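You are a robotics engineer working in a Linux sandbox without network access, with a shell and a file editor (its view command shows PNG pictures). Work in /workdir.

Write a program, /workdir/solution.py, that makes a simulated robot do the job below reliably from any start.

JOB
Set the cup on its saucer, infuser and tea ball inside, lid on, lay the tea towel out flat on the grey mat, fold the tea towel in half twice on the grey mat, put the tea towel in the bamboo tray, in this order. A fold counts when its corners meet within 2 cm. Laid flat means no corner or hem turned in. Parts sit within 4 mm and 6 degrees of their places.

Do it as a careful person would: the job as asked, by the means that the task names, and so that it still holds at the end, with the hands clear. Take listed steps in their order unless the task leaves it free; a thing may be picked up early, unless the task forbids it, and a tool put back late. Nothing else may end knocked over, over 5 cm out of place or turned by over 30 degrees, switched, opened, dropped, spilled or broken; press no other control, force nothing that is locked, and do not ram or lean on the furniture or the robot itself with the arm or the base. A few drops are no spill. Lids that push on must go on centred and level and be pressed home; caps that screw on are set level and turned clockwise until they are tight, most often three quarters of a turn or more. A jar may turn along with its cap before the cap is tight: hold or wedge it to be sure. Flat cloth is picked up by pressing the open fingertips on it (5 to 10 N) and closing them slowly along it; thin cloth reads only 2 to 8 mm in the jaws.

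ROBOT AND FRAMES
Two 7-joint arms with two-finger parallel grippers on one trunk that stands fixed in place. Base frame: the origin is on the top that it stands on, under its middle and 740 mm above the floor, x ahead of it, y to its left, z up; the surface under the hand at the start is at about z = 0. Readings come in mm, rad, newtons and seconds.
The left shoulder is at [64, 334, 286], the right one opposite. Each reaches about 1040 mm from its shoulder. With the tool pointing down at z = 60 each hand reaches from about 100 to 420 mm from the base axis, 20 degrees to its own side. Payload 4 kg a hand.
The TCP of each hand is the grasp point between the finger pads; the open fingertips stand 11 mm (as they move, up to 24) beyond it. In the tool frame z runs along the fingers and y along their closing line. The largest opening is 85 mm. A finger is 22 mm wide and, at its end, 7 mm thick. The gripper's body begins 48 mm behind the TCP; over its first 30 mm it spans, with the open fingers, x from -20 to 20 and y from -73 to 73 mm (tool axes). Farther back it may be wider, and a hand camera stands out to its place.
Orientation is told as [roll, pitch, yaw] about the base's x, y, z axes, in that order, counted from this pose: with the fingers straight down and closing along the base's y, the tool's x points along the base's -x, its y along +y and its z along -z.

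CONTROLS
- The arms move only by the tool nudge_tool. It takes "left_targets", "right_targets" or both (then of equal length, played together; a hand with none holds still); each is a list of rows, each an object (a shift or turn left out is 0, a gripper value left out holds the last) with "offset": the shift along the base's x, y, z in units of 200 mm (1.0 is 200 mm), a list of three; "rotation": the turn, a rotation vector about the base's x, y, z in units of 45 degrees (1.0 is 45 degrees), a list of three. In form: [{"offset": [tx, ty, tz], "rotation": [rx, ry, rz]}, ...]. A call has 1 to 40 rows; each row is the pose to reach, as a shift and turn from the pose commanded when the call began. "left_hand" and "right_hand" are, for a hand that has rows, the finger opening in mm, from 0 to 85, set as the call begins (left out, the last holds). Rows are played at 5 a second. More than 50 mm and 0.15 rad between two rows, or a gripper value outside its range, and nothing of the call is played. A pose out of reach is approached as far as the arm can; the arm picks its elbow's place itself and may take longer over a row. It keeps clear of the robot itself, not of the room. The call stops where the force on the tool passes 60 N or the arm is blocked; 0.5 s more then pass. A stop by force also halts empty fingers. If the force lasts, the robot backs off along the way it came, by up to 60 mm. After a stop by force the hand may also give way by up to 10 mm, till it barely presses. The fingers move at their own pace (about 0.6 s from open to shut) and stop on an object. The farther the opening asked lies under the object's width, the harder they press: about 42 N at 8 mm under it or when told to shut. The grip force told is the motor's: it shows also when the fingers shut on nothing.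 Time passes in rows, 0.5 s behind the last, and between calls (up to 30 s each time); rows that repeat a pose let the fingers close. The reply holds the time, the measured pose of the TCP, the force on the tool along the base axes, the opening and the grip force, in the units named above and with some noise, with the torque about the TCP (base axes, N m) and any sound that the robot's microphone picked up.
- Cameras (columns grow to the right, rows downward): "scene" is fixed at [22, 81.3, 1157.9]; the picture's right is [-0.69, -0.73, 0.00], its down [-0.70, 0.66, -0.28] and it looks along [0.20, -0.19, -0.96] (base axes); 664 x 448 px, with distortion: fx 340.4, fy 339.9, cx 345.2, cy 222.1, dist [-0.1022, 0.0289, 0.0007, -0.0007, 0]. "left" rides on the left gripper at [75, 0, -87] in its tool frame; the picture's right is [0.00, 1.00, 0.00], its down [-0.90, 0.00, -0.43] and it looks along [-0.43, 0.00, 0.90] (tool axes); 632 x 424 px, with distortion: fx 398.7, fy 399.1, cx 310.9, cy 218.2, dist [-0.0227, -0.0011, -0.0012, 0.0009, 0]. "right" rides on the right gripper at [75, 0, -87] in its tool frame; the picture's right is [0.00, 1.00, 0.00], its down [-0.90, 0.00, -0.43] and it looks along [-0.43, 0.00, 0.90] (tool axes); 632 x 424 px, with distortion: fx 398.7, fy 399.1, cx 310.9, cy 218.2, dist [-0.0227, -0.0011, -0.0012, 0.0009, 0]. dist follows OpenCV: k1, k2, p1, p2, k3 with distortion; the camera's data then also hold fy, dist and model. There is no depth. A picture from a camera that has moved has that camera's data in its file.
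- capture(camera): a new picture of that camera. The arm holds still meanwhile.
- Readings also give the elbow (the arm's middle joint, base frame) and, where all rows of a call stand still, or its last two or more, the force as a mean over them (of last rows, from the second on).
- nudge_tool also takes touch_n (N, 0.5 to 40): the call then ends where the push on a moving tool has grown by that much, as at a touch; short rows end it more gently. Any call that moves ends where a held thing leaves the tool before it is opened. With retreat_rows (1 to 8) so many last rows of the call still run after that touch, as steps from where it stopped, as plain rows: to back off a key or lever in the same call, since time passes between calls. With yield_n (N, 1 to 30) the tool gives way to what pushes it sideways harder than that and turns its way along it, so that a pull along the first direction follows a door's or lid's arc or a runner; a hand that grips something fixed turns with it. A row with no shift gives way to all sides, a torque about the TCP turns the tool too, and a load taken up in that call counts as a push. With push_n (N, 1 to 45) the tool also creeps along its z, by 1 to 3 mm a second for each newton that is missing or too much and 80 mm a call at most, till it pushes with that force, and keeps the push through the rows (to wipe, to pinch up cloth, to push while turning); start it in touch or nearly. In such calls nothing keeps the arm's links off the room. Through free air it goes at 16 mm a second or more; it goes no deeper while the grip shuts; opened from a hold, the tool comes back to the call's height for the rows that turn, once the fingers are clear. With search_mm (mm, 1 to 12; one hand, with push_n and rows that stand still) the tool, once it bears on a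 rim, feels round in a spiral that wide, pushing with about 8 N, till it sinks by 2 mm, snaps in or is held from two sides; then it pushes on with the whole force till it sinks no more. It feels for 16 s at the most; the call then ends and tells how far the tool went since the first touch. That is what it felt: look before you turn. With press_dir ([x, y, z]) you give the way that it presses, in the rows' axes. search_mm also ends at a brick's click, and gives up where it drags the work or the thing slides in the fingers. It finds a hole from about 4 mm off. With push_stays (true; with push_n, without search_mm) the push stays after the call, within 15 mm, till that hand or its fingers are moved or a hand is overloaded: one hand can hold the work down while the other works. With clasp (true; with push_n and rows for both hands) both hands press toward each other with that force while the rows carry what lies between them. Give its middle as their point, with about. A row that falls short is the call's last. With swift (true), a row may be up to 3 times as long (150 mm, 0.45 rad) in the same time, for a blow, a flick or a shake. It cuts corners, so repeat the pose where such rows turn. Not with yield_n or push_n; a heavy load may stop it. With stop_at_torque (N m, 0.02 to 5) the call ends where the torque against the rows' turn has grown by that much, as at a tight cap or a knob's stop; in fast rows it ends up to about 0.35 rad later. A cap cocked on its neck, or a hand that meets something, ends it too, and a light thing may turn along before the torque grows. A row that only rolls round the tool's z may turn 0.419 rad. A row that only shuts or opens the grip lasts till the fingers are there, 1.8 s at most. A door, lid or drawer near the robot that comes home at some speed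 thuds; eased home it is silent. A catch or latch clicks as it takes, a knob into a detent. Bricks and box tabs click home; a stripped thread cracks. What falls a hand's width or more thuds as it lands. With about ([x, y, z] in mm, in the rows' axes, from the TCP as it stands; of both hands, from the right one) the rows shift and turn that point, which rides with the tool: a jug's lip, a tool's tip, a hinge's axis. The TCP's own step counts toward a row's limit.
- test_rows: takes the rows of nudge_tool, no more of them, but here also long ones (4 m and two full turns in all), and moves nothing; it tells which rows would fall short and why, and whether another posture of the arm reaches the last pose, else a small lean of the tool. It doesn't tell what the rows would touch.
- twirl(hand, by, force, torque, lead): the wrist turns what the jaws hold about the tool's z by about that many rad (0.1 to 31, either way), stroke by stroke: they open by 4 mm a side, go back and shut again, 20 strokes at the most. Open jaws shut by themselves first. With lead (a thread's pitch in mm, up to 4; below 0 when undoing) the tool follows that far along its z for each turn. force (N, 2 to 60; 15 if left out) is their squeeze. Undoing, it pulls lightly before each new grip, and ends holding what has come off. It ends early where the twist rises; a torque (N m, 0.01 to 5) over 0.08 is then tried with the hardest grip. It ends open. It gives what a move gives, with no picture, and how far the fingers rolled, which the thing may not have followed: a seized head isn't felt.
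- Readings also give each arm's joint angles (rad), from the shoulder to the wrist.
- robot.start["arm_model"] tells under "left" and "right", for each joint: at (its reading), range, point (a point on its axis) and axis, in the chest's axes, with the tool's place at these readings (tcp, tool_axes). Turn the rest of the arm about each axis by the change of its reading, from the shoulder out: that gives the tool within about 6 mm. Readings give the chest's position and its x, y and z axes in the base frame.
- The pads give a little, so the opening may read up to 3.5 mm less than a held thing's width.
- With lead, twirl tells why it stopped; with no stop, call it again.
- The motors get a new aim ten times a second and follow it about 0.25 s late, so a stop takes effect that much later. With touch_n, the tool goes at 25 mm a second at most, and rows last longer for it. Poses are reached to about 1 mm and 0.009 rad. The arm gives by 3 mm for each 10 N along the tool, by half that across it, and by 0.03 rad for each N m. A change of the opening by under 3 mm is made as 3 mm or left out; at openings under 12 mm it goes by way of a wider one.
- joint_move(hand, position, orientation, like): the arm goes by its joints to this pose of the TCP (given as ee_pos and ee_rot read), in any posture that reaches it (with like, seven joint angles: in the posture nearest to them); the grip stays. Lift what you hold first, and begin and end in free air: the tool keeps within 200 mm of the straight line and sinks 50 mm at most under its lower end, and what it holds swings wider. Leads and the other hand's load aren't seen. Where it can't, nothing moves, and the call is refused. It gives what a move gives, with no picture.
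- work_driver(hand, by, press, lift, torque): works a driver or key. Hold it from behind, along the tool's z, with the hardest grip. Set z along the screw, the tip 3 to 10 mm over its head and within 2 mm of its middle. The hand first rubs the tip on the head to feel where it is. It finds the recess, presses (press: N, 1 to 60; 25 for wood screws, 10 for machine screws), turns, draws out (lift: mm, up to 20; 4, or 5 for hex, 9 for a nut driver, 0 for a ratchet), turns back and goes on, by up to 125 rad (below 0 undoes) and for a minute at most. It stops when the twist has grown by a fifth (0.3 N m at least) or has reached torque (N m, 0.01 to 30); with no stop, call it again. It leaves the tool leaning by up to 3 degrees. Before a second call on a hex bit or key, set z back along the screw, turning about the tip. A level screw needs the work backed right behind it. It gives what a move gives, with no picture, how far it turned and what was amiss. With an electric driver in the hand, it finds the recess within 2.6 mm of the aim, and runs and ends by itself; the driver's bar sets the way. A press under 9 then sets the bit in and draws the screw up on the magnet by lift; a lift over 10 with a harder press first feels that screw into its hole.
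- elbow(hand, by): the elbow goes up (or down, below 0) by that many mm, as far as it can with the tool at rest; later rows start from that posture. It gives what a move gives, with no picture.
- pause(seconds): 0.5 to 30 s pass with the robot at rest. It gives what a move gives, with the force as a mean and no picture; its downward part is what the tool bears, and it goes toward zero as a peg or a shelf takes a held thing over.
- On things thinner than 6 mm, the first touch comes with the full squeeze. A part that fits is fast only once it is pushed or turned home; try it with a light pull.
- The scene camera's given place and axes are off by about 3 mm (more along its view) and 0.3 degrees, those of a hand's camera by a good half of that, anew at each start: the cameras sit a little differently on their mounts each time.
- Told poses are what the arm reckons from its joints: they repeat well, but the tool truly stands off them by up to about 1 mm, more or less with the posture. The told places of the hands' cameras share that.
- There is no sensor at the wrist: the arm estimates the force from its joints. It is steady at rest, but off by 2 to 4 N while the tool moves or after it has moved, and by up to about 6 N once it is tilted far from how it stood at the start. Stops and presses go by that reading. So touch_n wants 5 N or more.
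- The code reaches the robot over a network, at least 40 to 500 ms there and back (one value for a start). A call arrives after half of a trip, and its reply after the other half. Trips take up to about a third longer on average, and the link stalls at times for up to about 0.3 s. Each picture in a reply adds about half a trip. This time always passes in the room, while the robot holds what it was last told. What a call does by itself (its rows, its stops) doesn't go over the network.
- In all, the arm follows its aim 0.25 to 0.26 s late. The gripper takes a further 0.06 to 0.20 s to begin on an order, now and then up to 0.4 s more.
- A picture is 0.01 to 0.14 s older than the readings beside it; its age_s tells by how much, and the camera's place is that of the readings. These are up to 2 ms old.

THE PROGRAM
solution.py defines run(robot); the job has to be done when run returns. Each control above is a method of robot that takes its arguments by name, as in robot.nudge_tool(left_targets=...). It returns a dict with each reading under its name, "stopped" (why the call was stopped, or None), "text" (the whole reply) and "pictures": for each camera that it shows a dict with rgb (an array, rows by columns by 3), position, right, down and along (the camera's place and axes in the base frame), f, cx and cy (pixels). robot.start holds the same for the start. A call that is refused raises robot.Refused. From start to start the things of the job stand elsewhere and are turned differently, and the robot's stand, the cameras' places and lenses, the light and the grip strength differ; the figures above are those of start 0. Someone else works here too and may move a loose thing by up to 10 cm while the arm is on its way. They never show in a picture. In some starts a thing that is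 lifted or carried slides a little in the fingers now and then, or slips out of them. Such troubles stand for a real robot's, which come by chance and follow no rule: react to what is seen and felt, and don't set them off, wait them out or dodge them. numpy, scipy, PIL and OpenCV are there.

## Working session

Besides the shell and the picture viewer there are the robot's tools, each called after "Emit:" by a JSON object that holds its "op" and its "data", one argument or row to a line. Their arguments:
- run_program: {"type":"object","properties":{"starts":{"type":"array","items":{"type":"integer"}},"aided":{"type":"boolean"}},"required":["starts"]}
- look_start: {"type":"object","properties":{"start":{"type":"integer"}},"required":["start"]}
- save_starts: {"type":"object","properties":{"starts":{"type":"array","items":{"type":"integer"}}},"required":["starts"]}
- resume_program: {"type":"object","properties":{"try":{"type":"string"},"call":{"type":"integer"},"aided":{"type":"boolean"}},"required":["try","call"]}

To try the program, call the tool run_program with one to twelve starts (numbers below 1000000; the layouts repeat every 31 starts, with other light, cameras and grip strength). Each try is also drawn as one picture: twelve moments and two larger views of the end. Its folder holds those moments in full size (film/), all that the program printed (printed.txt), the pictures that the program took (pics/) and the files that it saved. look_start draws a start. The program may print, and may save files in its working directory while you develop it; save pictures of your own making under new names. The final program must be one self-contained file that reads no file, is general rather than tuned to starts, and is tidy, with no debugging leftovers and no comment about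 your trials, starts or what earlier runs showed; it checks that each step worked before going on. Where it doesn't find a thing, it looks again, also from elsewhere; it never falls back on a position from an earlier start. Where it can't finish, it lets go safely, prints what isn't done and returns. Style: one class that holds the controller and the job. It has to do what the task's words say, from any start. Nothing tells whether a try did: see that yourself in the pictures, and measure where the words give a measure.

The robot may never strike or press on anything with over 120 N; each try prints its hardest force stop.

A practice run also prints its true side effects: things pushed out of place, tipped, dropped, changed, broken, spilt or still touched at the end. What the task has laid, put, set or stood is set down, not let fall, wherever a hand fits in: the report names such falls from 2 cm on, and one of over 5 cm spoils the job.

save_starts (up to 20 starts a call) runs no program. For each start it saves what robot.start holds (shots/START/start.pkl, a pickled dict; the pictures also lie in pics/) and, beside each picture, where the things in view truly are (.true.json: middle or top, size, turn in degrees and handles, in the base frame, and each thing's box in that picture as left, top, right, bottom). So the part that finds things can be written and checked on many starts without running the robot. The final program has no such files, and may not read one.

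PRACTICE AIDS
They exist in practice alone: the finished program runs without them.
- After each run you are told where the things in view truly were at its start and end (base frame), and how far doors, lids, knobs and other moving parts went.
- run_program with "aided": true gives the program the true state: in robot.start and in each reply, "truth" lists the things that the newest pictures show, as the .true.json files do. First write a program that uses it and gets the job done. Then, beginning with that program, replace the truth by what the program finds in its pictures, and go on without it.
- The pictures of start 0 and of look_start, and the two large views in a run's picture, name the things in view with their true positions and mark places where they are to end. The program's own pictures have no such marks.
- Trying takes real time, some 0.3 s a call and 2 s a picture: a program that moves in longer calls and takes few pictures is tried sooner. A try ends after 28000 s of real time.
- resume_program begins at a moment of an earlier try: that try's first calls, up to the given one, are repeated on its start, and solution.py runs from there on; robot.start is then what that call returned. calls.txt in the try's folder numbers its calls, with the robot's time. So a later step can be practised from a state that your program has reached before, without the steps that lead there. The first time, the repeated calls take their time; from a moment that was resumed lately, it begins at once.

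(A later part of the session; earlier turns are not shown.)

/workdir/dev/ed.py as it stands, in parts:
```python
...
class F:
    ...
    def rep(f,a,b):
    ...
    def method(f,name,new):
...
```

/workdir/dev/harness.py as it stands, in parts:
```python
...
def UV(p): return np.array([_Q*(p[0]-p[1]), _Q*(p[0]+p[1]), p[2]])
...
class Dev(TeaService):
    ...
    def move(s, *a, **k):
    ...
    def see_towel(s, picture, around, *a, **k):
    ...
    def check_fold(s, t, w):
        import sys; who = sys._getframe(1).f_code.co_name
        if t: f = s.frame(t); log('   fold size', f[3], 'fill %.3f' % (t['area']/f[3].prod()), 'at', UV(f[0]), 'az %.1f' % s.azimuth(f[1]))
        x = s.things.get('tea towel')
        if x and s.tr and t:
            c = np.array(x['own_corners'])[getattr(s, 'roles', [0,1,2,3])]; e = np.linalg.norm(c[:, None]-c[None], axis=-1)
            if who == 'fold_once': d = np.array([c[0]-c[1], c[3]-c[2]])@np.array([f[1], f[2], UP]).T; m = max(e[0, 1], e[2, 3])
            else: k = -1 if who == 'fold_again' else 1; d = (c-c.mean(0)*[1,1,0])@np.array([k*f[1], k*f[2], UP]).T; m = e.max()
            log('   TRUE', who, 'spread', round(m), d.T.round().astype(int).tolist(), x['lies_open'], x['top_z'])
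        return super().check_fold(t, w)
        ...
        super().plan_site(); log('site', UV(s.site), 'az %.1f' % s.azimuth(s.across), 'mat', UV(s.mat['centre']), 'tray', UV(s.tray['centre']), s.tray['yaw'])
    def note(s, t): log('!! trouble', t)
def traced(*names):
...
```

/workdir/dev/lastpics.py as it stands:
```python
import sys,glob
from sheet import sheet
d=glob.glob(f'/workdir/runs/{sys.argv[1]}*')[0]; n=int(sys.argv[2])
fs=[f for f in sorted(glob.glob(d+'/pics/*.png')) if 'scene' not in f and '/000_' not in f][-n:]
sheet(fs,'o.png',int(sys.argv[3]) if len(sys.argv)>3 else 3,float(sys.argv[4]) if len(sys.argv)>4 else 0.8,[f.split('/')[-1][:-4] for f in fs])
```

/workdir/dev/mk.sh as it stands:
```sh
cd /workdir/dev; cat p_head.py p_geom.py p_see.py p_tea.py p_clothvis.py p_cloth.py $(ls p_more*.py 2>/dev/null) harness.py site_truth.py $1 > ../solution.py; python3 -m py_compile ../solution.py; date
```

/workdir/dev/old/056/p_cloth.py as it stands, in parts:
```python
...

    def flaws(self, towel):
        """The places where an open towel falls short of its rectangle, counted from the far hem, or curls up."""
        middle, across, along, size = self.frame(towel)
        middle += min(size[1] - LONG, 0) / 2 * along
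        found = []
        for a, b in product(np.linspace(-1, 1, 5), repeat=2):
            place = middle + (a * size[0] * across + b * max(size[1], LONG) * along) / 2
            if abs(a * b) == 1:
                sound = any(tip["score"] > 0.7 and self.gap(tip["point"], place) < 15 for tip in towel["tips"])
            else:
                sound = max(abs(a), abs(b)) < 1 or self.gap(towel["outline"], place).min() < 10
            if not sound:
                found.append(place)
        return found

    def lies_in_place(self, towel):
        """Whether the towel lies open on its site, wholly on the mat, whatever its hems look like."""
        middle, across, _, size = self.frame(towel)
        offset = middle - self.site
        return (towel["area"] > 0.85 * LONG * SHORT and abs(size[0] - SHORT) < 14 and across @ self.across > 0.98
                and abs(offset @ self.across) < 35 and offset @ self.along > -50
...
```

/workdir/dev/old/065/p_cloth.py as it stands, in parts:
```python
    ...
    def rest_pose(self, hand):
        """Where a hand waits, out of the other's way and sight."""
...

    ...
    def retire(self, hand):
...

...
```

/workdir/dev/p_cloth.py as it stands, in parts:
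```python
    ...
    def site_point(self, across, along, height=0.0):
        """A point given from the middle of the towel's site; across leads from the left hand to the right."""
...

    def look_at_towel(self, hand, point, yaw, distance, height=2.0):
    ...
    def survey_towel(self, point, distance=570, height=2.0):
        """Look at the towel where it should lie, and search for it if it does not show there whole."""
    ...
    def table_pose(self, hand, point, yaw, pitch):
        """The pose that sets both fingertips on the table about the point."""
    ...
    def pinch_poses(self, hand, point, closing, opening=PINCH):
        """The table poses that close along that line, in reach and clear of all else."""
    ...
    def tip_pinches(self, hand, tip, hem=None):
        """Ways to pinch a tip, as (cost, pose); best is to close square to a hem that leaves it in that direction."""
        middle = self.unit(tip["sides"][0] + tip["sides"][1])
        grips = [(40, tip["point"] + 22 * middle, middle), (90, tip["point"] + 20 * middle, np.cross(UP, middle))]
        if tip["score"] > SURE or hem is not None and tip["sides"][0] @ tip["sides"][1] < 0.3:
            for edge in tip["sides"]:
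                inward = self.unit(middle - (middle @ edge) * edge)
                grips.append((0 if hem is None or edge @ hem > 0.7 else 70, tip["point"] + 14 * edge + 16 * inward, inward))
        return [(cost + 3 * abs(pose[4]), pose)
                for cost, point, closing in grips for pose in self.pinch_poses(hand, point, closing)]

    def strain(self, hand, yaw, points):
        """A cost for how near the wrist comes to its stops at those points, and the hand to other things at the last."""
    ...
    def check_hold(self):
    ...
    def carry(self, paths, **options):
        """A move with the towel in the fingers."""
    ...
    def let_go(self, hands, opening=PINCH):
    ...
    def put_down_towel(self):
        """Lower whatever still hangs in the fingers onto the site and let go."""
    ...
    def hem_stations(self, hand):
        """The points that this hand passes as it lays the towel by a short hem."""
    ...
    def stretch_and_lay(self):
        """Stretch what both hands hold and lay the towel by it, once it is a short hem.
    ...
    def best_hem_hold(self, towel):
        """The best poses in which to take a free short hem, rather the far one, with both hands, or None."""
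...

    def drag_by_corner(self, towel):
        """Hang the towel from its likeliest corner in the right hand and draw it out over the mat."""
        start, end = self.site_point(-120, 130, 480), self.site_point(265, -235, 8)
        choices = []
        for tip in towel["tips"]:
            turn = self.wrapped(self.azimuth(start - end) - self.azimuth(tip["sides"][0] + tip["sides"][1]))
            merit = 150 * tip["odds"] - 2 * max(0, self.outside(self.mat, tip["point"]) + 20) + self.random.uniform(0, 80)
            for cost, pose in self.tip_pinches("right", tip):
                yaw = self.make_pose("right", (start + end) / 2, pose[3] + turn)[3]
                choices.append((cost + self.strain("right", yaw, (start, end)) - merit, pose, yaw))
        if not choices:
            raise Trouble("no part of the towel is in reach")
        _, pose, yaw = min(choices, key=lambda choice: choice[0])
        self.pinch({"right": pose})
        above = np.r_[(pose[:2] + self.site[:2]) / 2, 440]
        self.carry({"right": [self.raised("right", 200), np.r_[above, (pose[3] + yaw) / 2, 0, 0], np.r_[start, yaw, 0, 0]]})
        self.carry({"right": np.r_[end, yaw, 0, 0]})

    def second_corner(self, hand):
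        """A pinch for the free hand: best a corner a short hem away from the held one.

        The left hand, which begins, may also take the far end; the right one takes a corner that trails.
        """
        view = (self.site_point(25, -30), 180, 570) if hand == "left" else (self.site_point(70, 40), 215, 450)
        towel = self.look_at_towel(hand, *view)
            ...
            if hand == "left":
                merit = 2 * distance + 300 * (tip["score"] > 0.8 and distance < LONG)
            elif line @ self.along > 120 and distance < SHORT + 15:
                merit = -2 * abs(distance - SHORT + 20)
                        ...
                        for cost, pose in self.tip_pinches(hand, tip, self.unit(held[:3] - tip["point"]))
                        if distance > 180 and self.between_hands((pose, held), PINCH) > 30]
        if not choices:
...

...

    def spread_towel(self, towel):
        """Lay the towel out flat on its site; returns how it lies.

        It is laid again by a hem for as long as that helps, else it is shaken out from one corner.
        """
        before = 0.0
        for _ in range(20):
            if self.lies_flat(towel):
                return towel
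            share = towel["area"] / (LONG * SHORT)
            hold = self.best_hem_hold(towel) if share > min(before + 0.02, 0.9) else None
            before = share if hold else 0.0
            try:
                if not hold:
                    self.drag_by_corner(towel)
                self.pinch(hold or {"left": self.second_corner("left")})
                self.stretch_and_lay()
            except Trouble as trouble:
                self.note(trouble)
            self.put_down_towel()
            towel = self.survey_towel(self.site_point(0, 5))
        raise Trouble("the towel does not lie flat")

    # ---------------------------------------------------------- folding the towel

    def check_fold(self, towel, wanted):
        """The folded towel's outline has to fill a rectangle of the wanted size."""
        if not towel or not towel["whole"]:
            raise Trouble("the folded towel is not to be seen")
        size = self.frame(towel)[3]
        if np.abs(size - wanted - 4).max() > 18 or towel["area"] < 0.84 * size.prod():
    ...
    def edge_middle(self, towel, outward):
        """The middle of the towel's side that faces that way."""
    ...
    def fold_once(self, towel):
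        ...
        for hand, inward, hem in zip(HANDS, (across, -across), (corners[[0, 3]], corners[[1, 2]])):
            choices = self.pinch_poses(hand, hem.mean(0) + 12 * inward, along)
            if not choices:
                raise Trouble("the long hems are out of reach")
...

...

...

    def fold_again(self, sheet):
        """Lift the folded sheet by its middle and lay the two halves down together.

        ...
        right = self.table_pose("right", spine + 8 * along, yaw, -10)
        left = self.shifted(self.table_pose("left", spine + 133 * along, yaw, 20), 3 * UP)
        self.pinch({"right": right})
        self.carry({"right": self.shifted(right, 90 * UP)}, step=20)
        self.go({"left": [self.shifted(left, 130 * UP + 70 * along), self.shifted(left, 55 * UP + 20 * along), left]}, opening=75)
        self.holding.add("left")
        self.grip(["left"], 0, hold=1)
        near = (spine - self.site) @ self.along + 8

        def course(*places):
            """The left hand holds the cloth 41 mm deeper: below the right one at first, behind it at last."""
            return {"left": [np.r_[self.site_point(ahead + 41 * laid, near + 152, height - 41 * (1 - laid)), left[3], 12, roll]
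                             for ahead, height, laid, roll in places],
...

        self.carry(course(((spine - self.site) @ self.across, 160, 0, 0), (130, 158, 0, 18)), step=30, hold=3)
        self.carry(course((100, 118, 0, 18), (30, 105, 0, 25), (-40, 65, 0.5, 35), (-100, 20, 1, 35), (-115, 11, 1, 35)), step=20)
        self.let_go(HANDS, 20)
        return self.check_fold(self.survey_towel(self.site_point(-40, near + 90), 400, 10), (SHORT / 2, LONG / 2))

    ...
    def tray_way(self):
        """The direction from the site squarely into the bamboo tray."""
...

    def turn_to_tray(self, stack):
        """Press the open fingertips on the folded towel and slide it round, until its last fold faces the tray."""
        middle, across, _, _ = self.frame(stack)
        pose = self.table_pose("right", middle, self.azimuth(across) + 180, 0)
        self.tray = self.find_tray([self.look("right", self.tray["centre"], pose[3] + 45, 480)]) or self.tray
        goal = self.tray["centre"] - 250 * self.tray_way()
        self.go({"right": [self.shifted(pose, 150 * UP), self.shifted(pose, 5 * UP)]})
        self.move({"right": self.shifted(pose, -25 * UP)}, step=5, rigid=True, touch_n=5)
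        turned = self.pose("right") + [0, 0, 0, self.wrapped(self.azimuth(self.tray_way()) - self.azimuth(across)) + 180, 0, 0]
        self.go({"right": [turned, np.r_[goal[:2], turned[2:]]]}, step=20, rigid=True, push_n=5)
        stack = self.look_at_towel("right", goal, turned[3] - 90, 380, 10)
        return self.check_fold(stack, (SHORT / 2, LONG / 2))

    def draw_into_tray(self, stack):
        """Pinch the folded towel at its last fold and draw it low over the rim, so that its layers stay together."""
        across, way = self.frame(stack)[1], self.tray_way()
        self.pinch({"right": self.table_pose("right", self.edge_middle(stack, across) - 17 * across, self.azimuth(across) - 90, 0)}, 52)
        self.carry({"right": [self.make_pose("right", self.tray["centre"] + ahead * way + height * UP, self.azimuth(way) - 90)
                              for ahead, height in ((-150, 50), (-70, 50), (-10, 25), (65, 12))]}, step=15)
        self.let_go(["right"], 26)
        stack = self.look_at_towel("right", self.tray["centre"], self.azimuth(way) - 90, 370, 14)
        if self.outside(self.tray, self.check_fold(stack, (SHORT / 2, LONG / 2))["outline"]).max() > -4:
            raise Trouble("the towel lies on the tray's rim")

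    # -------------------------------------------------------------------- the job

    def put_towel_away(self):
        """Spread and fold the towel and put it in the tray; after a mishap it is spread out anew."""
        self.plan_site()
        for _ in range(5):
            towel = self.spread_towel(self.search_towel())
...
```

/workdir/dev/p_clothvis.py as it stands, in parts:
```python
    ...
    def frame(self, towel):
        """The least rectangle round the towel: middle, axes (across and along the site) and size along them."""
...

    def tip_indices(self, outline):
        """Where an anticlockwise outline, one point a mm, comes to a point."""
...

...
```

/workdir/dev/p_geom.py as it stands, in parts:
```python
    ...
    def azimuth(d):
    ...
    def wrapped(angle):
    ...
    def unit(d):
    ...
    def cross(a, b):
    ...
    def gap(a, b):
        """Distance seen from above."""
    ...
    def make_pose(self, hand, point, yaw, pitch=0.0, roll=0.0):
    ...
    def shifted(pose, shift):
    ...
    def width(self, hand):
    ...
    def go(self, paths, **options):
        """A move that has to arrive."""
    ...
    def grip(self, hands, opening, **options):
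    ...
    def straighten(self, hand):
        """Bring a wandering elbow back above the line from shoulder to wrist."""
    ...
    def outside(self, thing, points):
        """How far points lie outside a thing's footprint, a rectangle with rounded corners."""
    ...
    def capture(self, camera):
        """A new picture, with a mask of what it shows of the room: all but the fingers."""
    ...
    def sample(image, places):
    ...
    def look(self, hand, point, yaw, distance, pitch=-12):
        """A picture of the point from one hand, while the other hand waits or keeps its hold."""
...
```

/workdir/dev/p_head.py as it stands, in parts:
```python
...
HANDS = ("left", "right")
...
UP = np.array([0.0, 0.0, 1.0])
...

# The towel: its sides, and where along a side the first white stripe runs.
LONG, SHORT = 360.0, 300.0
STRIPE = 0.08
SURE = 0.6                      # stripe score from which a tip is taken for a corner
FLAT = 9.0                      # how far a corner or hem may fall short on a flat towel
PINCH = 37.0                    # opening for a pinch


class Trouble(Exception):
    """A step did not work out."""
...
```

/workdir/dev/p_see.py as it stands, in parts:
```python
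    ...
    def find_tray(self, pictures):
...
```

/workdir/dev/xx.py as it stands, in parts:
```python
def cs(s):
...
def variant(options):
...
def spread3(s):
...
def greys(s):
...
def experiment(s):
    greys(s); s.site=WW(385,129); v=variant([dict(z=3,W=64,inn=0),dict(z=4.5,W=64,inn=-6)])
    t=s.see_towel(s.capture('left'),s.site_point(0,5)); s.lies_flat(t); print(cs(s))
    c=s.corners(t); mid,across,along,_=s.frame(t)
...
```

Emit:
{"op": "resume_program", "data": {
  "try": "083_start35",
  "call": 152,
  "aided": true
}}

```text
start 35: the program ran to its end; ended at 319 s after 23 calls; force stops 0; side effects: none; picture: runs/096_start35/film.png
truly, at the start (base frame, mm): wooden saucer middle [97.0, -142.0, 8.0], turned 165.0 degrees; tall tea cup middle [191.0, 7.0, 39.0], turned 44.0 degrees; tea infuser middle [127.0, 74.0, 29.0], turned 44.0 degrees; tea ball middle [196.0, 139.0, 16.0], turned 44.0 degrees; tea cup lid middle [260.0, 73.0, 19.0], turned 44.0 degrees; tea towel middle [512.0, -586.0, 18.0], its own corners [[546.0, -692.0, 4.0], [526.0, -596.0, 1.0], [499.0, -438.0, 1.0], [518.0, -613.0, 33.0]], 21% lying open; grey mat top [301.0, -223.0, 0.0], turned 135.0 degrees; towel basket top [612.0, -324.0, 4.0], turned 136.0 degrees; bamboo tray middle [612.0, -324.0, 14.0], turned 136.0 degrees; black tray middle [192.0, 71.0, 7.0], turned 134.0 degrees
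truly, at the end (base frame, mm): wooden saucer middle [97.0, -142.0, 8.0], turned 165.0 degrees; tall tea cup middle [98.0, -143.0, 40.0], turned 44.0 degrees; tea infuser middle [96.0, -143.0, 61.0], turned 44.0 degrees; tea cup lid middle [95.0, -142.0, 94.0], turned 44.0 degrees; tea towel middle [367.0, -179.0, 2.0], its own corners [[356.0, -403.0, 13.0], [141.0, -210.0, 1.0], [376.0, 52.0, 2.0], [593.0, -154.0, 2.0]], 99% lying open; grey mat top [301.0, -223.0, 0.0], turned 135.0 degrees; towel basket top [614.0, -325.0, 4.0], turned 135.0 degrees; bamboo tray middle [614.0, -325.0, 14.0], turned 135.0 degrees
variant {'z': 3, 'W': 64, 'inn': 0}
([[543, 301, 2], [272, 286, 17], [232, -31, 11], [524, -49, 10]], 0.97, 17.0)
depth 17.976376257835046 [402.8  26.2   0.  176.3   0.    0. ] [ 574.2 -168.2    0.   131.3    0.     0. ]
w 1.6 2.1 ([[544, 289, 10], [268, 305, 22], [243, -26, 13], [536, -31, 13]], 0.94, 24.0)
True ([[537, -33, 13], [248, -49, 1], [229, 303, 2], [528, 310, 2]], 0.99, 13.0)
```

```bash
cd /workdir/dev; grep FLAT ../runs/096_start35/log.txt; python3 lastpics.py 096_start35 5 3 0.9
```

```text
   FLAT? False 0.97 [294. 350. 296. 353.] [5. 5.] az -49 gaps [ 1.  1.  6. 18.] 1/11 1/10 4/2 35/17
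   FLAT? True 0.99 [294. 352. 301. 356.] [-0.  4.] az -43 gaps [2. 1. 3. 3.] 1/1 6/13 3/2 3/2
```

View /workdir/dev/o.png

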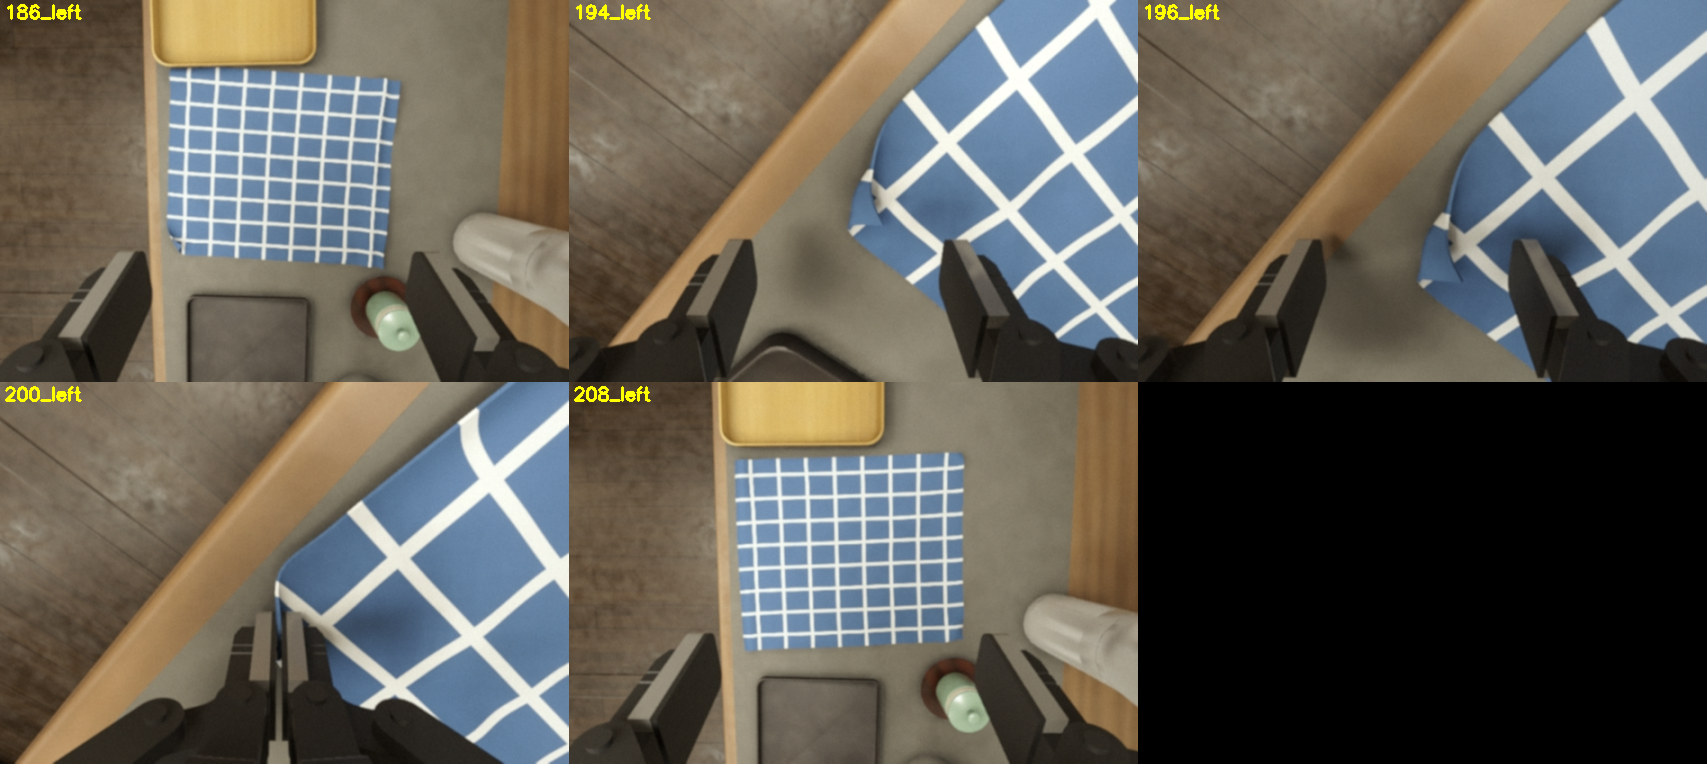

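```bash
cd /workdir/dev; grep -H -B1 "TRUE fold" ../runs/083_start*/log.txt | grep -v "^--" | sed 's/..\/runs\///; s/\/log.txt[:-]//' | cut -c1-170; sed -n '/>> fold_again/,/TRUE fold_again/p' ../runs/083_start33/log.txt | cut -c1-220
```

```text
083_start20   fold size [296.7 179.6] fill 0.957 at [369.6 204.4   0. ] az -47.5
083_start20   TRUE fold_once spread 37 [[-3, -6], [-36, 3], [-7, 1]] 0.51 20.0
083_start20   fold size [156.1 181.2] fill 0.940 at [321.  206.6   0. ] az -48.7
083_start20   TRUE fold_again spread 25 [[2, -6, -5, 9], [13, -1, -1, -10], [1, 1, 3, 10]] 0.26 35.0
083_start25   fold size [295.  177.3] fill 0.950 at [372.5 202.6   0. ] az -44.5
083_start25   TRUE fold_once spread 17 [[7, 2], [3, 15], [4, 8]] 0.5 18.0
083_start25   fold size [149.4 176.5] fill 0.959 at [316.9 204.    0. ] az -48.8
083_start25   TRUE fold_again spread 27 [[16, -7, -7, -3], [-5, -1, 5, 1], [1, 4, 6, 19]] 0.26 20.0
083_start31   fold size [299.1 179.3] fill 0.972 at [416.2 201.6   0. ] az -45.1
083_start31   TRUE fold_once spread 26 [[-6, -22], [1, -13], [0, 4]] 0.52 13.0
083_start31   fold size [154.2 178.5] fill 0.951 at [367.6 203.5   0. ] az -49.4
083_start31   TRUE fold_again spread 33 [[-2, -5, -12, 18], [-7, -2, -2, 11], [3, 3, 1, 6]] 0.26 18.0
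083_start33   fold size [308.3 179.8] fill 0.947 at [384.3 206.6   0. ] az -45.9
083_start33   TRUE fold_once spread 9 [[-7, -9], [-4, 1], [0, 1]] 0.51 11.0
083_start33   fold size [159.4 181.4] fill 0.938 at [343.8 206.6   0. ] az -54.1
083_start33   TRUE fold_again spread 36 [[15, 1, -15, -1], [16, -8, -3, -5], [6, 1, 7, 4]] 0.27 20.0
083_start44   fold size [303.1 189.7] fill 0.908 at [388.1 210.5   0. ] az -45.8
083_start44   TRUE fold_once spread 33 [[-6, -12], [-32, 5], [8, 6]] 0.51 15.0
083_start44   fold size [301.2 177.5] fill 0.959 at [384.8 205.7   0. ] az -44.7
083_start44   TRUE fold_once spread 17 [[10, 3], [-3, 0], [13, 9]] 0.5 15.0
083_start44   fold size [154.6 181. ] fill 0.947 at [340.8 206.    0. ] az -50.6
083_start44   TRUE fold_again spread 19 [[6, -8, -1, 2], [0, 8, -4, -4], [1, 1, 3, 12]] 0.27 18.0
083_start61   fold size [301.8 177.5] fill 0.965 at [357.6 203.2   0. ] az -44.4
083_start61   TRUE fold_once spread 14 [[9, 1], [3, 4], [1, 14]] 0.51 15.0
083_start61   fold size [152.9 177.4] fill 0.956 at [309.4 205.4   0. ] az -50.7
083_start61   TRUE fold_again spread 25 [[14, -9, -10, 6], [-4, 4, 1, 0], [8, 10, 12, 28]] 0.26 28.0
>> fold_again
>> pinch
#132 t=256.4  L[144.  462.1 239.3] tw180 [-0.  0.] w85.1 F[-1  0  0]
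#133 t=259.8  R[381.5 126.7 151.3] tw198 [-10.  -0.] w37.6 F[-1  0  2] E[ 374. -161.  694.]
#134 t=262.5 joint_move R[381.4 127.2 151.6] tw197 [-10.  -0.] w37.6 F[ 0 -2  1] E[ 333. -149.  701.] [-0.07, 0.178, -0.531, 2.201, 0.059, 0.627, 0.279]
#135 t=263.7  R[380.4 125.7  13.2] tw198 [-10.  -0.] w37.6 F[1 0 0] E[387.  -7. 647.]
#136 t=265.2  R[379.9 126.9   1.7] tw197 [-10.  -0.] w37.6 F[-2  0  3] E[384.  11. 639.] stopped in row 5 (right hand): the force on the tool changed by as much as was asked; the 
#137 t=266.9  R[380.5 127.5   3.1] tw197 [-10.  -0.] w3.0 F[-2 -2  5] E[385.   8. 640.]
#138 t=268.5  R[380.  126.5  89. ] tw197 [-10.  -0.] w3.0 F[ 2 -2  0] E[371. -98. 685.]
#139 t=271.7  L[382.5 251.9   6.8] tw272 [20. -0.] w75.2 F[ 0 -1  1]
#140 t=274.5  L[382.9 252.2   7.4] tw272 [20.  0.] w12.2 F[0 0 1]
#141 t=277.6  L[517.3 273.9 118.1] tw269 [12. 18.] w12.2 F[-2 -2  0] R[516.3 127.8 159.7] tw216 [-10.  18.] w3.0 F[2 2 0] E[ 339. -135.  698.]
#142 t=281.6  L[312.9 276.6   9.2] tw269 [12. 35.] w11.8 F[-7 -6  0] R[272.4 130.5  11.9] tw178 [-10.  35.] w3.0 F[7 2 3] E[149.  74. 587.]
#143 t=283.4  L[313.3 275.7  10.5] tw269 [12. 35.] w20.5 F[1 0 1] R[272.8 132.   12.6] tw178 [-11.  35.] w20.1 F[-1 -2  1] E[150.  74. 588.]
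#144 t=284.5  L[278.2 295.6  56.9] tw267 [12. 35.] w20.5 F[-1 -1  0] R[236.7 115.8  57.9] tw172 [-10.  35.] w20.1 F[ 2 -2  1] E[159.  37. 619.]
#145 t=285.7  L[278.7 296.  160.3] tw267 [12. 35.] w20.5 F[-1  0  1] R[237.1 116.2 160.7] tw172 [-10.  35.] w20.1 F[ 0 -1  2] E[215. -40. 674.]
#146 t=290.0  L[325.7 218.3 268.9] tw186 [-20.  -0.] w85.1 F[-2  0  0] R[724.1 -30.8 299.8] tw180 [0. 0.] w85.1 F[-1 -1  0] E[ 421. -104.  671.]
#147 cap left [[402, 261, 6], [421, 279, 4], [436, 274, 7], [420, 281, 1]] 0.27 20.0
   seen 10 whole True area 0.251 [([281, 309], 0.36), ([404, 108], 0.47)]
   fold size [159.4 181.4] fill 0.938 at [343.8 206.6   0. ] az -54.1
   TRUE fold_again spread 36 [[15, 1, -15, -1], [16, -8, -3, -5], [6, 1, 7, 4]] 0.27 20.0
```

```bash
cd /workdir/dev; for k in 20 25 31 33 44 61; do ls ../runs/083_start$k/v*.png | sed 's/.*\/v//; s/.png//' | tr '\n' ' '; echo; done; python3 vv.py 083 20:9,10 25:9,10 31:7,8 33:9,10 44:21,22 61:13,14 4 1.0
```

```text
01_66 02_68 03_76 04_88 05_100 06_113 07_115 08_117 09_131 10_144 11_160 12_168 13_178 
01_66 02_68 03_76 04_88 05_100 06_102 07_104 08_106 09_108 10_121 11_137 12_145 13_155 
01_79 02_81 03_90 04_102 05_115 06_129 07_142 08_157 09_165 10_175 
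01_66 02_68 03_76 04_88 05_100 06_102 07_104 08_118 09_131 10_147 11_155 12_165 
01_70 02_72 03_80 04_92 05_104 06_106 07_108 08_110 09_112 10_125 11_143 12_145 13_154 14_166 15_175 16_187 17_199 18_213 19_215 20_217 21_219 22_221 23_235 24_248 25_263 26_271 27_281 
01_66 02_68 03_76 04_89 05_101 06_115 07_129 08_143 09_157 10_171 11_185 12_200 13_213 14_228 15_236 16_246 
```

```bash
cd /workdir/dev; python3 vv.py 083 20:10,11 25:10,11 31:7,8 33:9,10 44:24,25 61:13,14 4 1.05
```

```text
(no output)
```

View /workdir/dev/o.png

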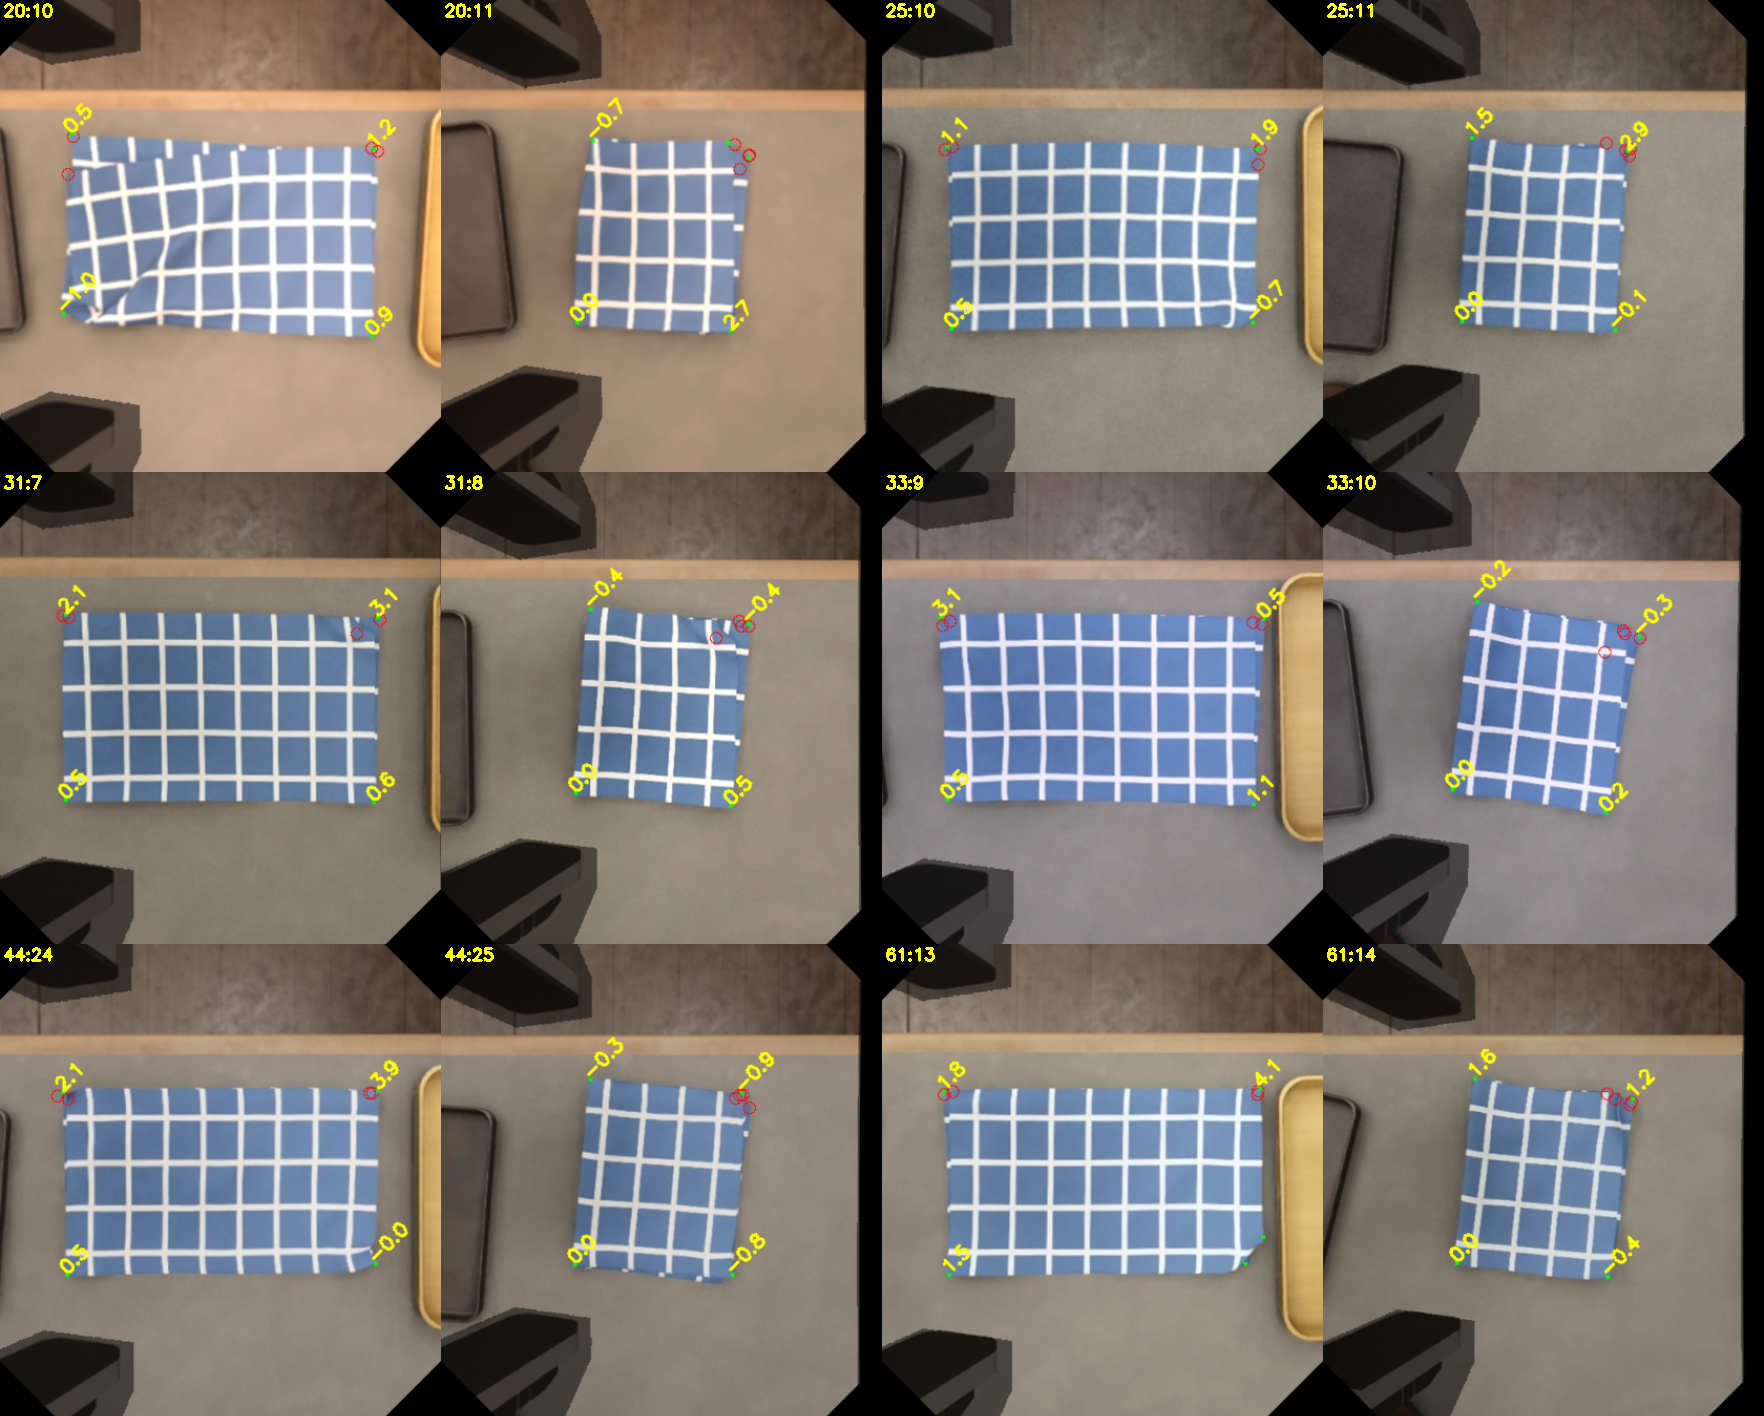

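```bash
cd /workdir/dev; mkdir -p old/096; cp p_*.py harness.py old/096/; cat ed.py; cat > e1.py <<'E'
from ed import F
with F('p_head.py') as f:
    f.rep('''# The towel: its sides, and where along a side the first white stripe runs.
LONG, SHORT = 360.0, 300.0
STRIPE = 0.08
''','''# The towel: its sides and, as shares of a side, where the first white stripe runs and how far apart they are.
LONG, SHORT = 360.0, 300.0
STRIPE, STRIPE_PITCH = 0.08, 0.12
''')
    f.rep('FLAT = 9.0  ','FLAT = 11.5 ')
    f.rep('''PINCH = 37.0                    # opening for a pinch
''','''PINCH, WIDE = 37.0, 62.0        # openings for a pinch
''')
with F('p_clothvis.py') as f:
    f.rep('''    def tip_indices(''','''    def between_stripes(self, towel, point, along, pitch, inward):
        """The place midway between two stripes that is nearest to a point of the towel's border."""
        steps = np.linspace(-1, 1, 80, endpoint=False) * pitch
        places = point - towel["origin"] + steps[:, None, None] * along + np.arange(5, 18)[:, None] * inward
        wave = self.sample(towel["blue"], places).mean(1) @ np.exp(2j * np.pi * steps / pitch)
        return point + np.angle(wave) / (2 * np.pi) * pitch * along

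    def tip_indices(''')
with F('p_cloth.py') as f:
    f.rep('''                grips.append((0 if hem is None or edge @ hem > 0.7 else 70, tip["point"] + 14 * edge + 16 * inward, inward))
''','''                grips += [(deeper + (0 if hem is None or edge @ hem > 0.7 else 70),
                           tip["point"] + (14 + deeper) * edge + 16 * inward, inward) for deeper in (0, 12)]
''')
    f.method('pinch','''    def approach(self, poses, opening):
        """Bring the opened hands over those poses; any other free hand makes way."""
        for hand in set(HANDS) - set(poses) - self.holding:
            if self.gap(self.pose(hand), self.rest_pose(hand)) > 20:
                self.go({hand: self.retire(hand)})
        self.go({hand: self.shifted(pose, 150 * UP) for hand, pose in poses.items()}, opening=opening)
        for hand in poses:
            self.straighten(hand)
        self.go({hand: self.shifted(pose, 12 * UP) for hand, pose in poses.items()})

    def pinch(self, poses, opening=PINCH):
        """Press the open fingertips on the cloth and shut them."""
        self.approach(poses, opening)
        for hand, pose in poses.items():
            self.holding.add(hand)
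            self.move({hand: self.shifted(pose, -10 * UP)}, step=5, rigid=True, touch_n=6)
            self.grip([hand], 0, hold=1, push_n=8)
            self.check_hold()

    def catch_flap(self, hand, pose):
        """Shut the fingers just above the table; they take a corner that stands up there by its two faces."""
        self.approach({hand: pose}, WIDE)
        self.go({hand: self.shifted(pose, 3 * UP)}, rigid=True)
        self.grip([hand], 0, hold=1)
        if self.width(hand) > 0.7:
            self.holding.add(hand)
''')
    f.rep('''    def drag_by_corner(''','''    def take_open_hem(self, towel, side):
        """Take the far (side 1) or near (side -1) hem of a towel that lies almost open.

        A corner that is turned in is caught by its flap if that lies on top.
        """
        _, across, along, _ = self.frame(towel)
        turn, poses = self.wrapped(self.azimuth(self.across) - self.azimuth(across)), {}

        def easiest(hand, choices):
            return min(choices, key=lambda pose: self.strain(hand, pose[3] + turn, self.hem_stations(hand)) + 3 * abs(pose[4]))

        for hand, corner, edge in zip(HANDS, self.corners(towel)[[3, 2] if side > 0 else [0, 1]], (across, -across)):
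            cut, diagonal = self.gap(corner, towel["outline"]).min(), self.unit(edge - side * along)
            choices = self.pinch_poses(hand, corner + cut * diagonal, diagonal, WIDE)
            if cut > FLAT and choices:
                self.catch_flap(hand, easiest(hand, choices))
            if hand not in self.holding:
                point = corner + max(cut - 5, 0) * diagonal - 16 * side * along
                choices = next(filter(None, (self.pinch_poses(hand, point + depth * edge, along) for depth in (14, 24, 36))), None)
                if not choices:
                    raise Trouble("the hem is out of reach")
                poses[hand] = easiest(hand, choices)
        if poses:
            self.pinch(poses)

    def drag_by_corner(''')
    f.rep('''elif line @ self.along > 120 and distance < SHORT + 15:''','''elif line @ self.along > 110 and distance < LONG + 15:''')
    f.rep('''if distance > 180 and self.between''','''if distance > 160 and self.between''')
    f.method('lies_flat','''    def flaws(self, towel):
        """How far the outline falls short at each corner of a towel that lies almost open on its site, or None."""
        _, across, _, size = self.frame(towel)
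        if np.abs(size - [SHORT, LONG]).max() > 35 or across @ self.across < 0.94 or towel["area"] < 0.9 * size.prod():
            return None
        return self.gap(self.corners(towel)[:, None], towel["outline"]).min(1)

    def lies_flat(self, towel):
        """Whether the towel lies open on its site, with no corner or hem turned in."""
        middle, across, _, _ = self.frame(towel)
        offset, outline = middle - self.site, towel["outline"]
        if (self.flaws(towel) is None or across @ self.across < 0.98 or abs(offset @ self.across) > 35
                or offset @ self.along < -50 or self.outside(self.mat, outline).max() > 4):
            return False
        corners = self.corners(towel)
        sides = self.gap(corners, np.roll(corners, -1, 0))
        border = np.linspace(corners, np.roll(corners, -1, 0), 12, endpoint=False).reshape(-1, 1, 3)
        return (self.gap(border, outline).min(1).max() < FLAT
                and (sides - [SHORT, LONG, SHORT, LONG]).reshape(2, 2).mean(0).min() > -15)
''')
    f.method('spread_towel','''    def spread_towel(self, towel):
        """Lay the towel out flat on its site; returns how it lies.

        It is laid again by a hem for as long as that helps, else it is shaken out from one corner. Laying
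        it by the far hem turns it over, which brings a corner that was turned under to the top.
        """
        best, patience, side = 0.0, 0, -1
        for _ in range(24):
            if self.lies_flat(towel):
                return towel
            share, flaws = towel["area"] / (LONG * SHORT), self.flaws(towel)
            best, patience = (share, 4) if share > best + 0.02 else (best, patience - 1)
            try:
                if flaws is not None and patience > 0:
                    side = -1 if side > 0 and flaws[:2].max() > FLAT > flaws[2:].max() else 1
                    self.take_open_hem(towel, side)
                else:
                    hold, side = patience > 3 and self.best_hem_hold(towel), -1
                    if not hold:
                        best = 0.0
                        self.drag_by_corner(towel)
                    self.pinch(hold or {"left": self.second_corner("left")})
                self.stretch_and_lay()
            except Trouble as trouble:
                self.note(trouble)
                patience -= 1
            self.put_down_towel()
            towel = self.survey_towel(self.site_point(0, 5))
        raise Trouble("the towel does not lie flat")
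''')
    f.rep('''            choices = self.pinch_poses(hand, hem.mean(0) + 12 * inward, along)
''','''            middle = self.between_stripes(towel, hem.mean(0), along, STRIPE_PITCH * LONG, inward)
            choices = self.pinch_poses(hand, middle + 12 * inward, along)
''')
    f.method('turn_to_tray','''    def turn_to_tray(self, stack):
        """Press the open fingertips on the folded towel and slide it round, until its first fold faces the tray."""
        middle, across, _, _ = self.frame(stack)
        pose = self.table_pose("right", middle, self.azimuth(across) + 180, 0)
        self.tray = self.find_tray([self.look("right", self.tray["centre"], pose[3] + 45, 480)]) or self.tray
        goal = self.tray["centre"] - 255 * self.tray_way()
        self.go({"right": [self.shifted(pose, 150 * UP), self.shifted(pose, 5 * UP)]})
        self.move({"right": self.shifted(pose, -25 * UP)}, step=5, rigid=True, touch_n=5)
        turned = self.pose("right") + [0, 0, 0, self.wrapped(self.azimuth(self.tray_way()) - self.azimuth(across)) + 90, 0, 0]
        self.go({"right": np.r_[goal[:2], turned[2:]]}, step=15, rigid=True, push_n=5)
        return self.check_fold(self.look_at_towel("right", goal, turned[3], 380, 10), (LONG / 2, SHORT / 2))
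''')
    f.method('draw_into_tray','''    def draw_into_tray(self, stack):
        """Pinch all layers at the first fold and draw the towel low over the rim, so that they stay together."""
        _, across, along, _ = self.frame(stack)
        way = self.tray_way()
        point = self.edge_middle(stack, across) - 24 * across - 15 * along
        self.pinch({"right": self.table_pose("right", point, self.azimuth(across) - 90, 0)}, WIDE)
        middle = self.tray["centre"] - 15 * np.cross(UP, way)
        self.carry({"right": [self.make_pose("right", middle + ahead * way + height * UP, self.azimuth(way) - 90)
                              for ahead, height in ((-175, 35), (-150, 50), (-70, 50), (-10, 32), (65, 16))]}, step=15)
        self.move({"right": self.shifted(self.pose("right"), -15 * UP)}, step=4, rigid=True, touch_n=5)
        for opening in (25, 45, WIDE):
            self.grip(["right"], opening, hold=1, push_n=5)
        self.let_go(["right"], WIDE)
        stack = self.look_at_towel("right", self.tray["centre"], self.azimuth(way) - 90, 370, 14)
        if self.outside(self.tray, self.check_fold(stack, (LONG / 2, SHORT / 2))["outline"]).max() > -4:
            raise Trouble("the towel lies on the tray's rim")
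''')
    f.rep('''left = self.shifted(self.table_pose("left", spine + 133 * along, yaw, 20), 3 * UP)''','''left = self.shifted(self.table_pose("left", spine + self.V["far"] * along, yaw, 20), self.V["dz"] * UP)''')
    f.rep('''self.carry({"right": self.shifted(right, 90 * UP)}, step=20)''','''self.carry({"right": self.shifted(right, self.V["lift"] * UP)}, step=20)
        self.probe("arch")''')
    f.rep('''        self.grip(["left"], 0, hold=1)
        near = (spine - self.site) @ self.along + 8
''','''        self.probe("open")
        self.grip(["left"], 0, hold=1)
        self.probe("shut")
        near = (spine - self.site) @ self.along + 8
        D, APART = self.V["deep"], self.V["apart"]
''')
    f.rep('''ahead + 41 * laid, near + 152, height - 41 * (1 - laid))''','''ahead + D * laid, near + APART, height - D * (1 - laid))''')
    f.rep('''step=30, hold=3)
''','''step=30, hold=3)
        self.probe("hang")
''')
with F('harness.py') as f:
    f.rep('''    def note(s, t):''','''    V = dict(far=133, dz=3, lift=90, deep=41, apart=152); PROBE = False
    def probe(s, what):
        if s.PROBE:
            s.capture('right' if what == 'hang' else 'left'); x = s.things['tea towel']; print(what, s.width('left'), [UV(c).round().astype(int).tolist() for c in np.array(x['own_corners'])[getattr(s, 'roles', [0,1,2,3])]])
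    def note(s, t):''')
    f.rep('''k = -1 if who == 'fold_again' else 1; d = (c-c.mean(0)*[1,1,0])@np.array([k*f[1], k*f[2], UP]).T''','''B = [-f[1], -f[2]] if who == 'fold_again' else [-f[2], f[1]]; d = (c-c.mean(0)*[1,1,0])@np.array(B+[UP]).T''')
E
python3 e1.py; cat > xc.py <<'E'
def experiment(s):
    greys(s); s.V=dict(s.V,**variant([dict(),dict(dz=12,deep=32),dict(dz=20,deep=24)])); s.PROBE=True
    t=s.see_towel(s.capture('left'),s.site_point(0,85),6); print(cs(s),s.frame(t)[3])
    t=s.fold_again(t); print(spread3(s),s.frame(t)[3])
E
cat xlib2.py xc.py > xx.py; bash mk.sh xx.py; echo 0 > counter; tail -4 ../runs/061_start1/log.txt | cut -c1-200; grep -n "^#7[0-2]" ../runs/061_start1/log.txt | cut -c1-200
```

```text
import re
class F:
    def __init__(f,n): f.n=n; f.s=open(n).read()
    def __enter__(f): return f
    def __exit__(f,t,*a):
        if t is None: open(f.n,'w').write(f.s)
    def rep(f,a,b):
        assert f.s.count(a)==1,(f.s.count(a),a); f.s=f.s.replace(a,b)
    def method(f,name,new):
        m=re.search(r'(    @staticmethod\n)?    def '+name+r'\(.*?(?=\n    def |\n    @|\n    # ---|\Z)',f.s,re.S); assert m,name
        f.s=f.s[:m.start()]+new.lstrip('\n')+f.s[m.end()+(0 if new else 1):]
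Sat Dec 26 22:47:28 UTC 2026
#36 t=217.0  L[399.2 190.4 209.9] tw188 [-20.  -0.] w84.8 F[-1 -1  0] R[726.1 -31.4 300.2] tw180 [-0. -0.] w85.1 F[ 2 -1  1] E[ 453. -186.  667.]
#37 cap left [[361, 281, 13], [380, 281, 9], [364, 279, 6], [355, 277, 7]] 0.26 23.0
   seen 3 whole True area 0.243 [([504, 289], 0.54), ([358, 285], 0.47), ([358, 103], 0.55)]
real 313
```

Emit:
{"op": "resume_program", "data": {
  "try": "061_start1",
  "call": 71,
  "aided": true
}}

```text
start 1: the program ran to its end; ended at 219 s after 22 calls; force stops 0; side effects: none; picture: runs/097_start1/film.png
truly, at the start (base frame, mm): wooden saucer middle [117.0, -133.0, 8.0], turned -60.0 degrees; tall tea cup middle [160.0, 39.0, 39.0], turned 42.0 degrees; tea infuser middle [99.0, 108.0, 29.0], turned 42.0 degrees; tea ball middle [170.0, 171.0, 16.0], turned 42.0 degrees; tea cup lid middle [231.0, 103.0, 19.0], turned 42.0 degrees; tea towel middle [531.0, -667.0, 18.0], its own corners [[549.0, -780.0, 1.0], [497.0, -696.0, 3.0], [507.0, -511.0, 1.0], [498.0, -713.0, 6.0]], 20% lying open; grey mat top [300.0, -223.0, 0.0], turned 135.0 degrees; towel basket top [629.0, -344.0, 4.0], turned 134.0 degrees; bamboo tray middle [629.0, -344.0, 14.0], turned 134.0 degrees
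truly, at the end (base frame, mm): wooden saucer middle [117.0, -133.0, 8.0], turned -60.0 degrees; tall tea cup middle [160.0, 39.0, 39.0], turned 42.0 degrees; tea infuser middle [99.0, 108.0, 29.0], turned 42.0 degrees; tea cup lid middle [231.0, 103.0, 19.0], turned 42.0 degrees; tea towel middle [391.0, -106.0, 4.0], its own corners [[497.0, -99.0, 2.0], [498.0, -104.0, 7.0], [503.0, -118.0, 9.0], [501.0, -108.0, 3.0]], 27% lying open; grey mat top [300.0, -223.0, 0.0], turned 135.0 degrees; towel basket top [629.0, -344.0, 4.0], turned 134.0 degrees; bamboo tray middle [629.0, -344.0, 14.0], turned 134.0 degrees; black tray middle [164.0, 103.0, 7.0], turned 132.0 degrees
variant {}
([[249, 287, 2], [543, 286, 2], [547, 283, 1], [250, 286, 1]], 0.51, 10.0) [301.2 179.6]
arch 85.1 [[269, 237, 2], [515, 241, 2], [520, 238, 1], [271, 237, 1]]
open 75.2 [[269, 237, 2], [515, 241, 1], [520, 238, 1], [271, 237, 1]]
shut 11.5 [[289, 244, 2], [496, 246, 1], [505, 242, 1], [290, 243, 1]]
hang 4.0 [[521, 276, 16], [539, 276, 18], [531, 264, 3], [533, 273, 7]]
('spread 20 3d 21', [[421, 281, 2], [426, 279, 7], [439, 272, 9], [431, 278, 3]]) [159.4 179.2]
```

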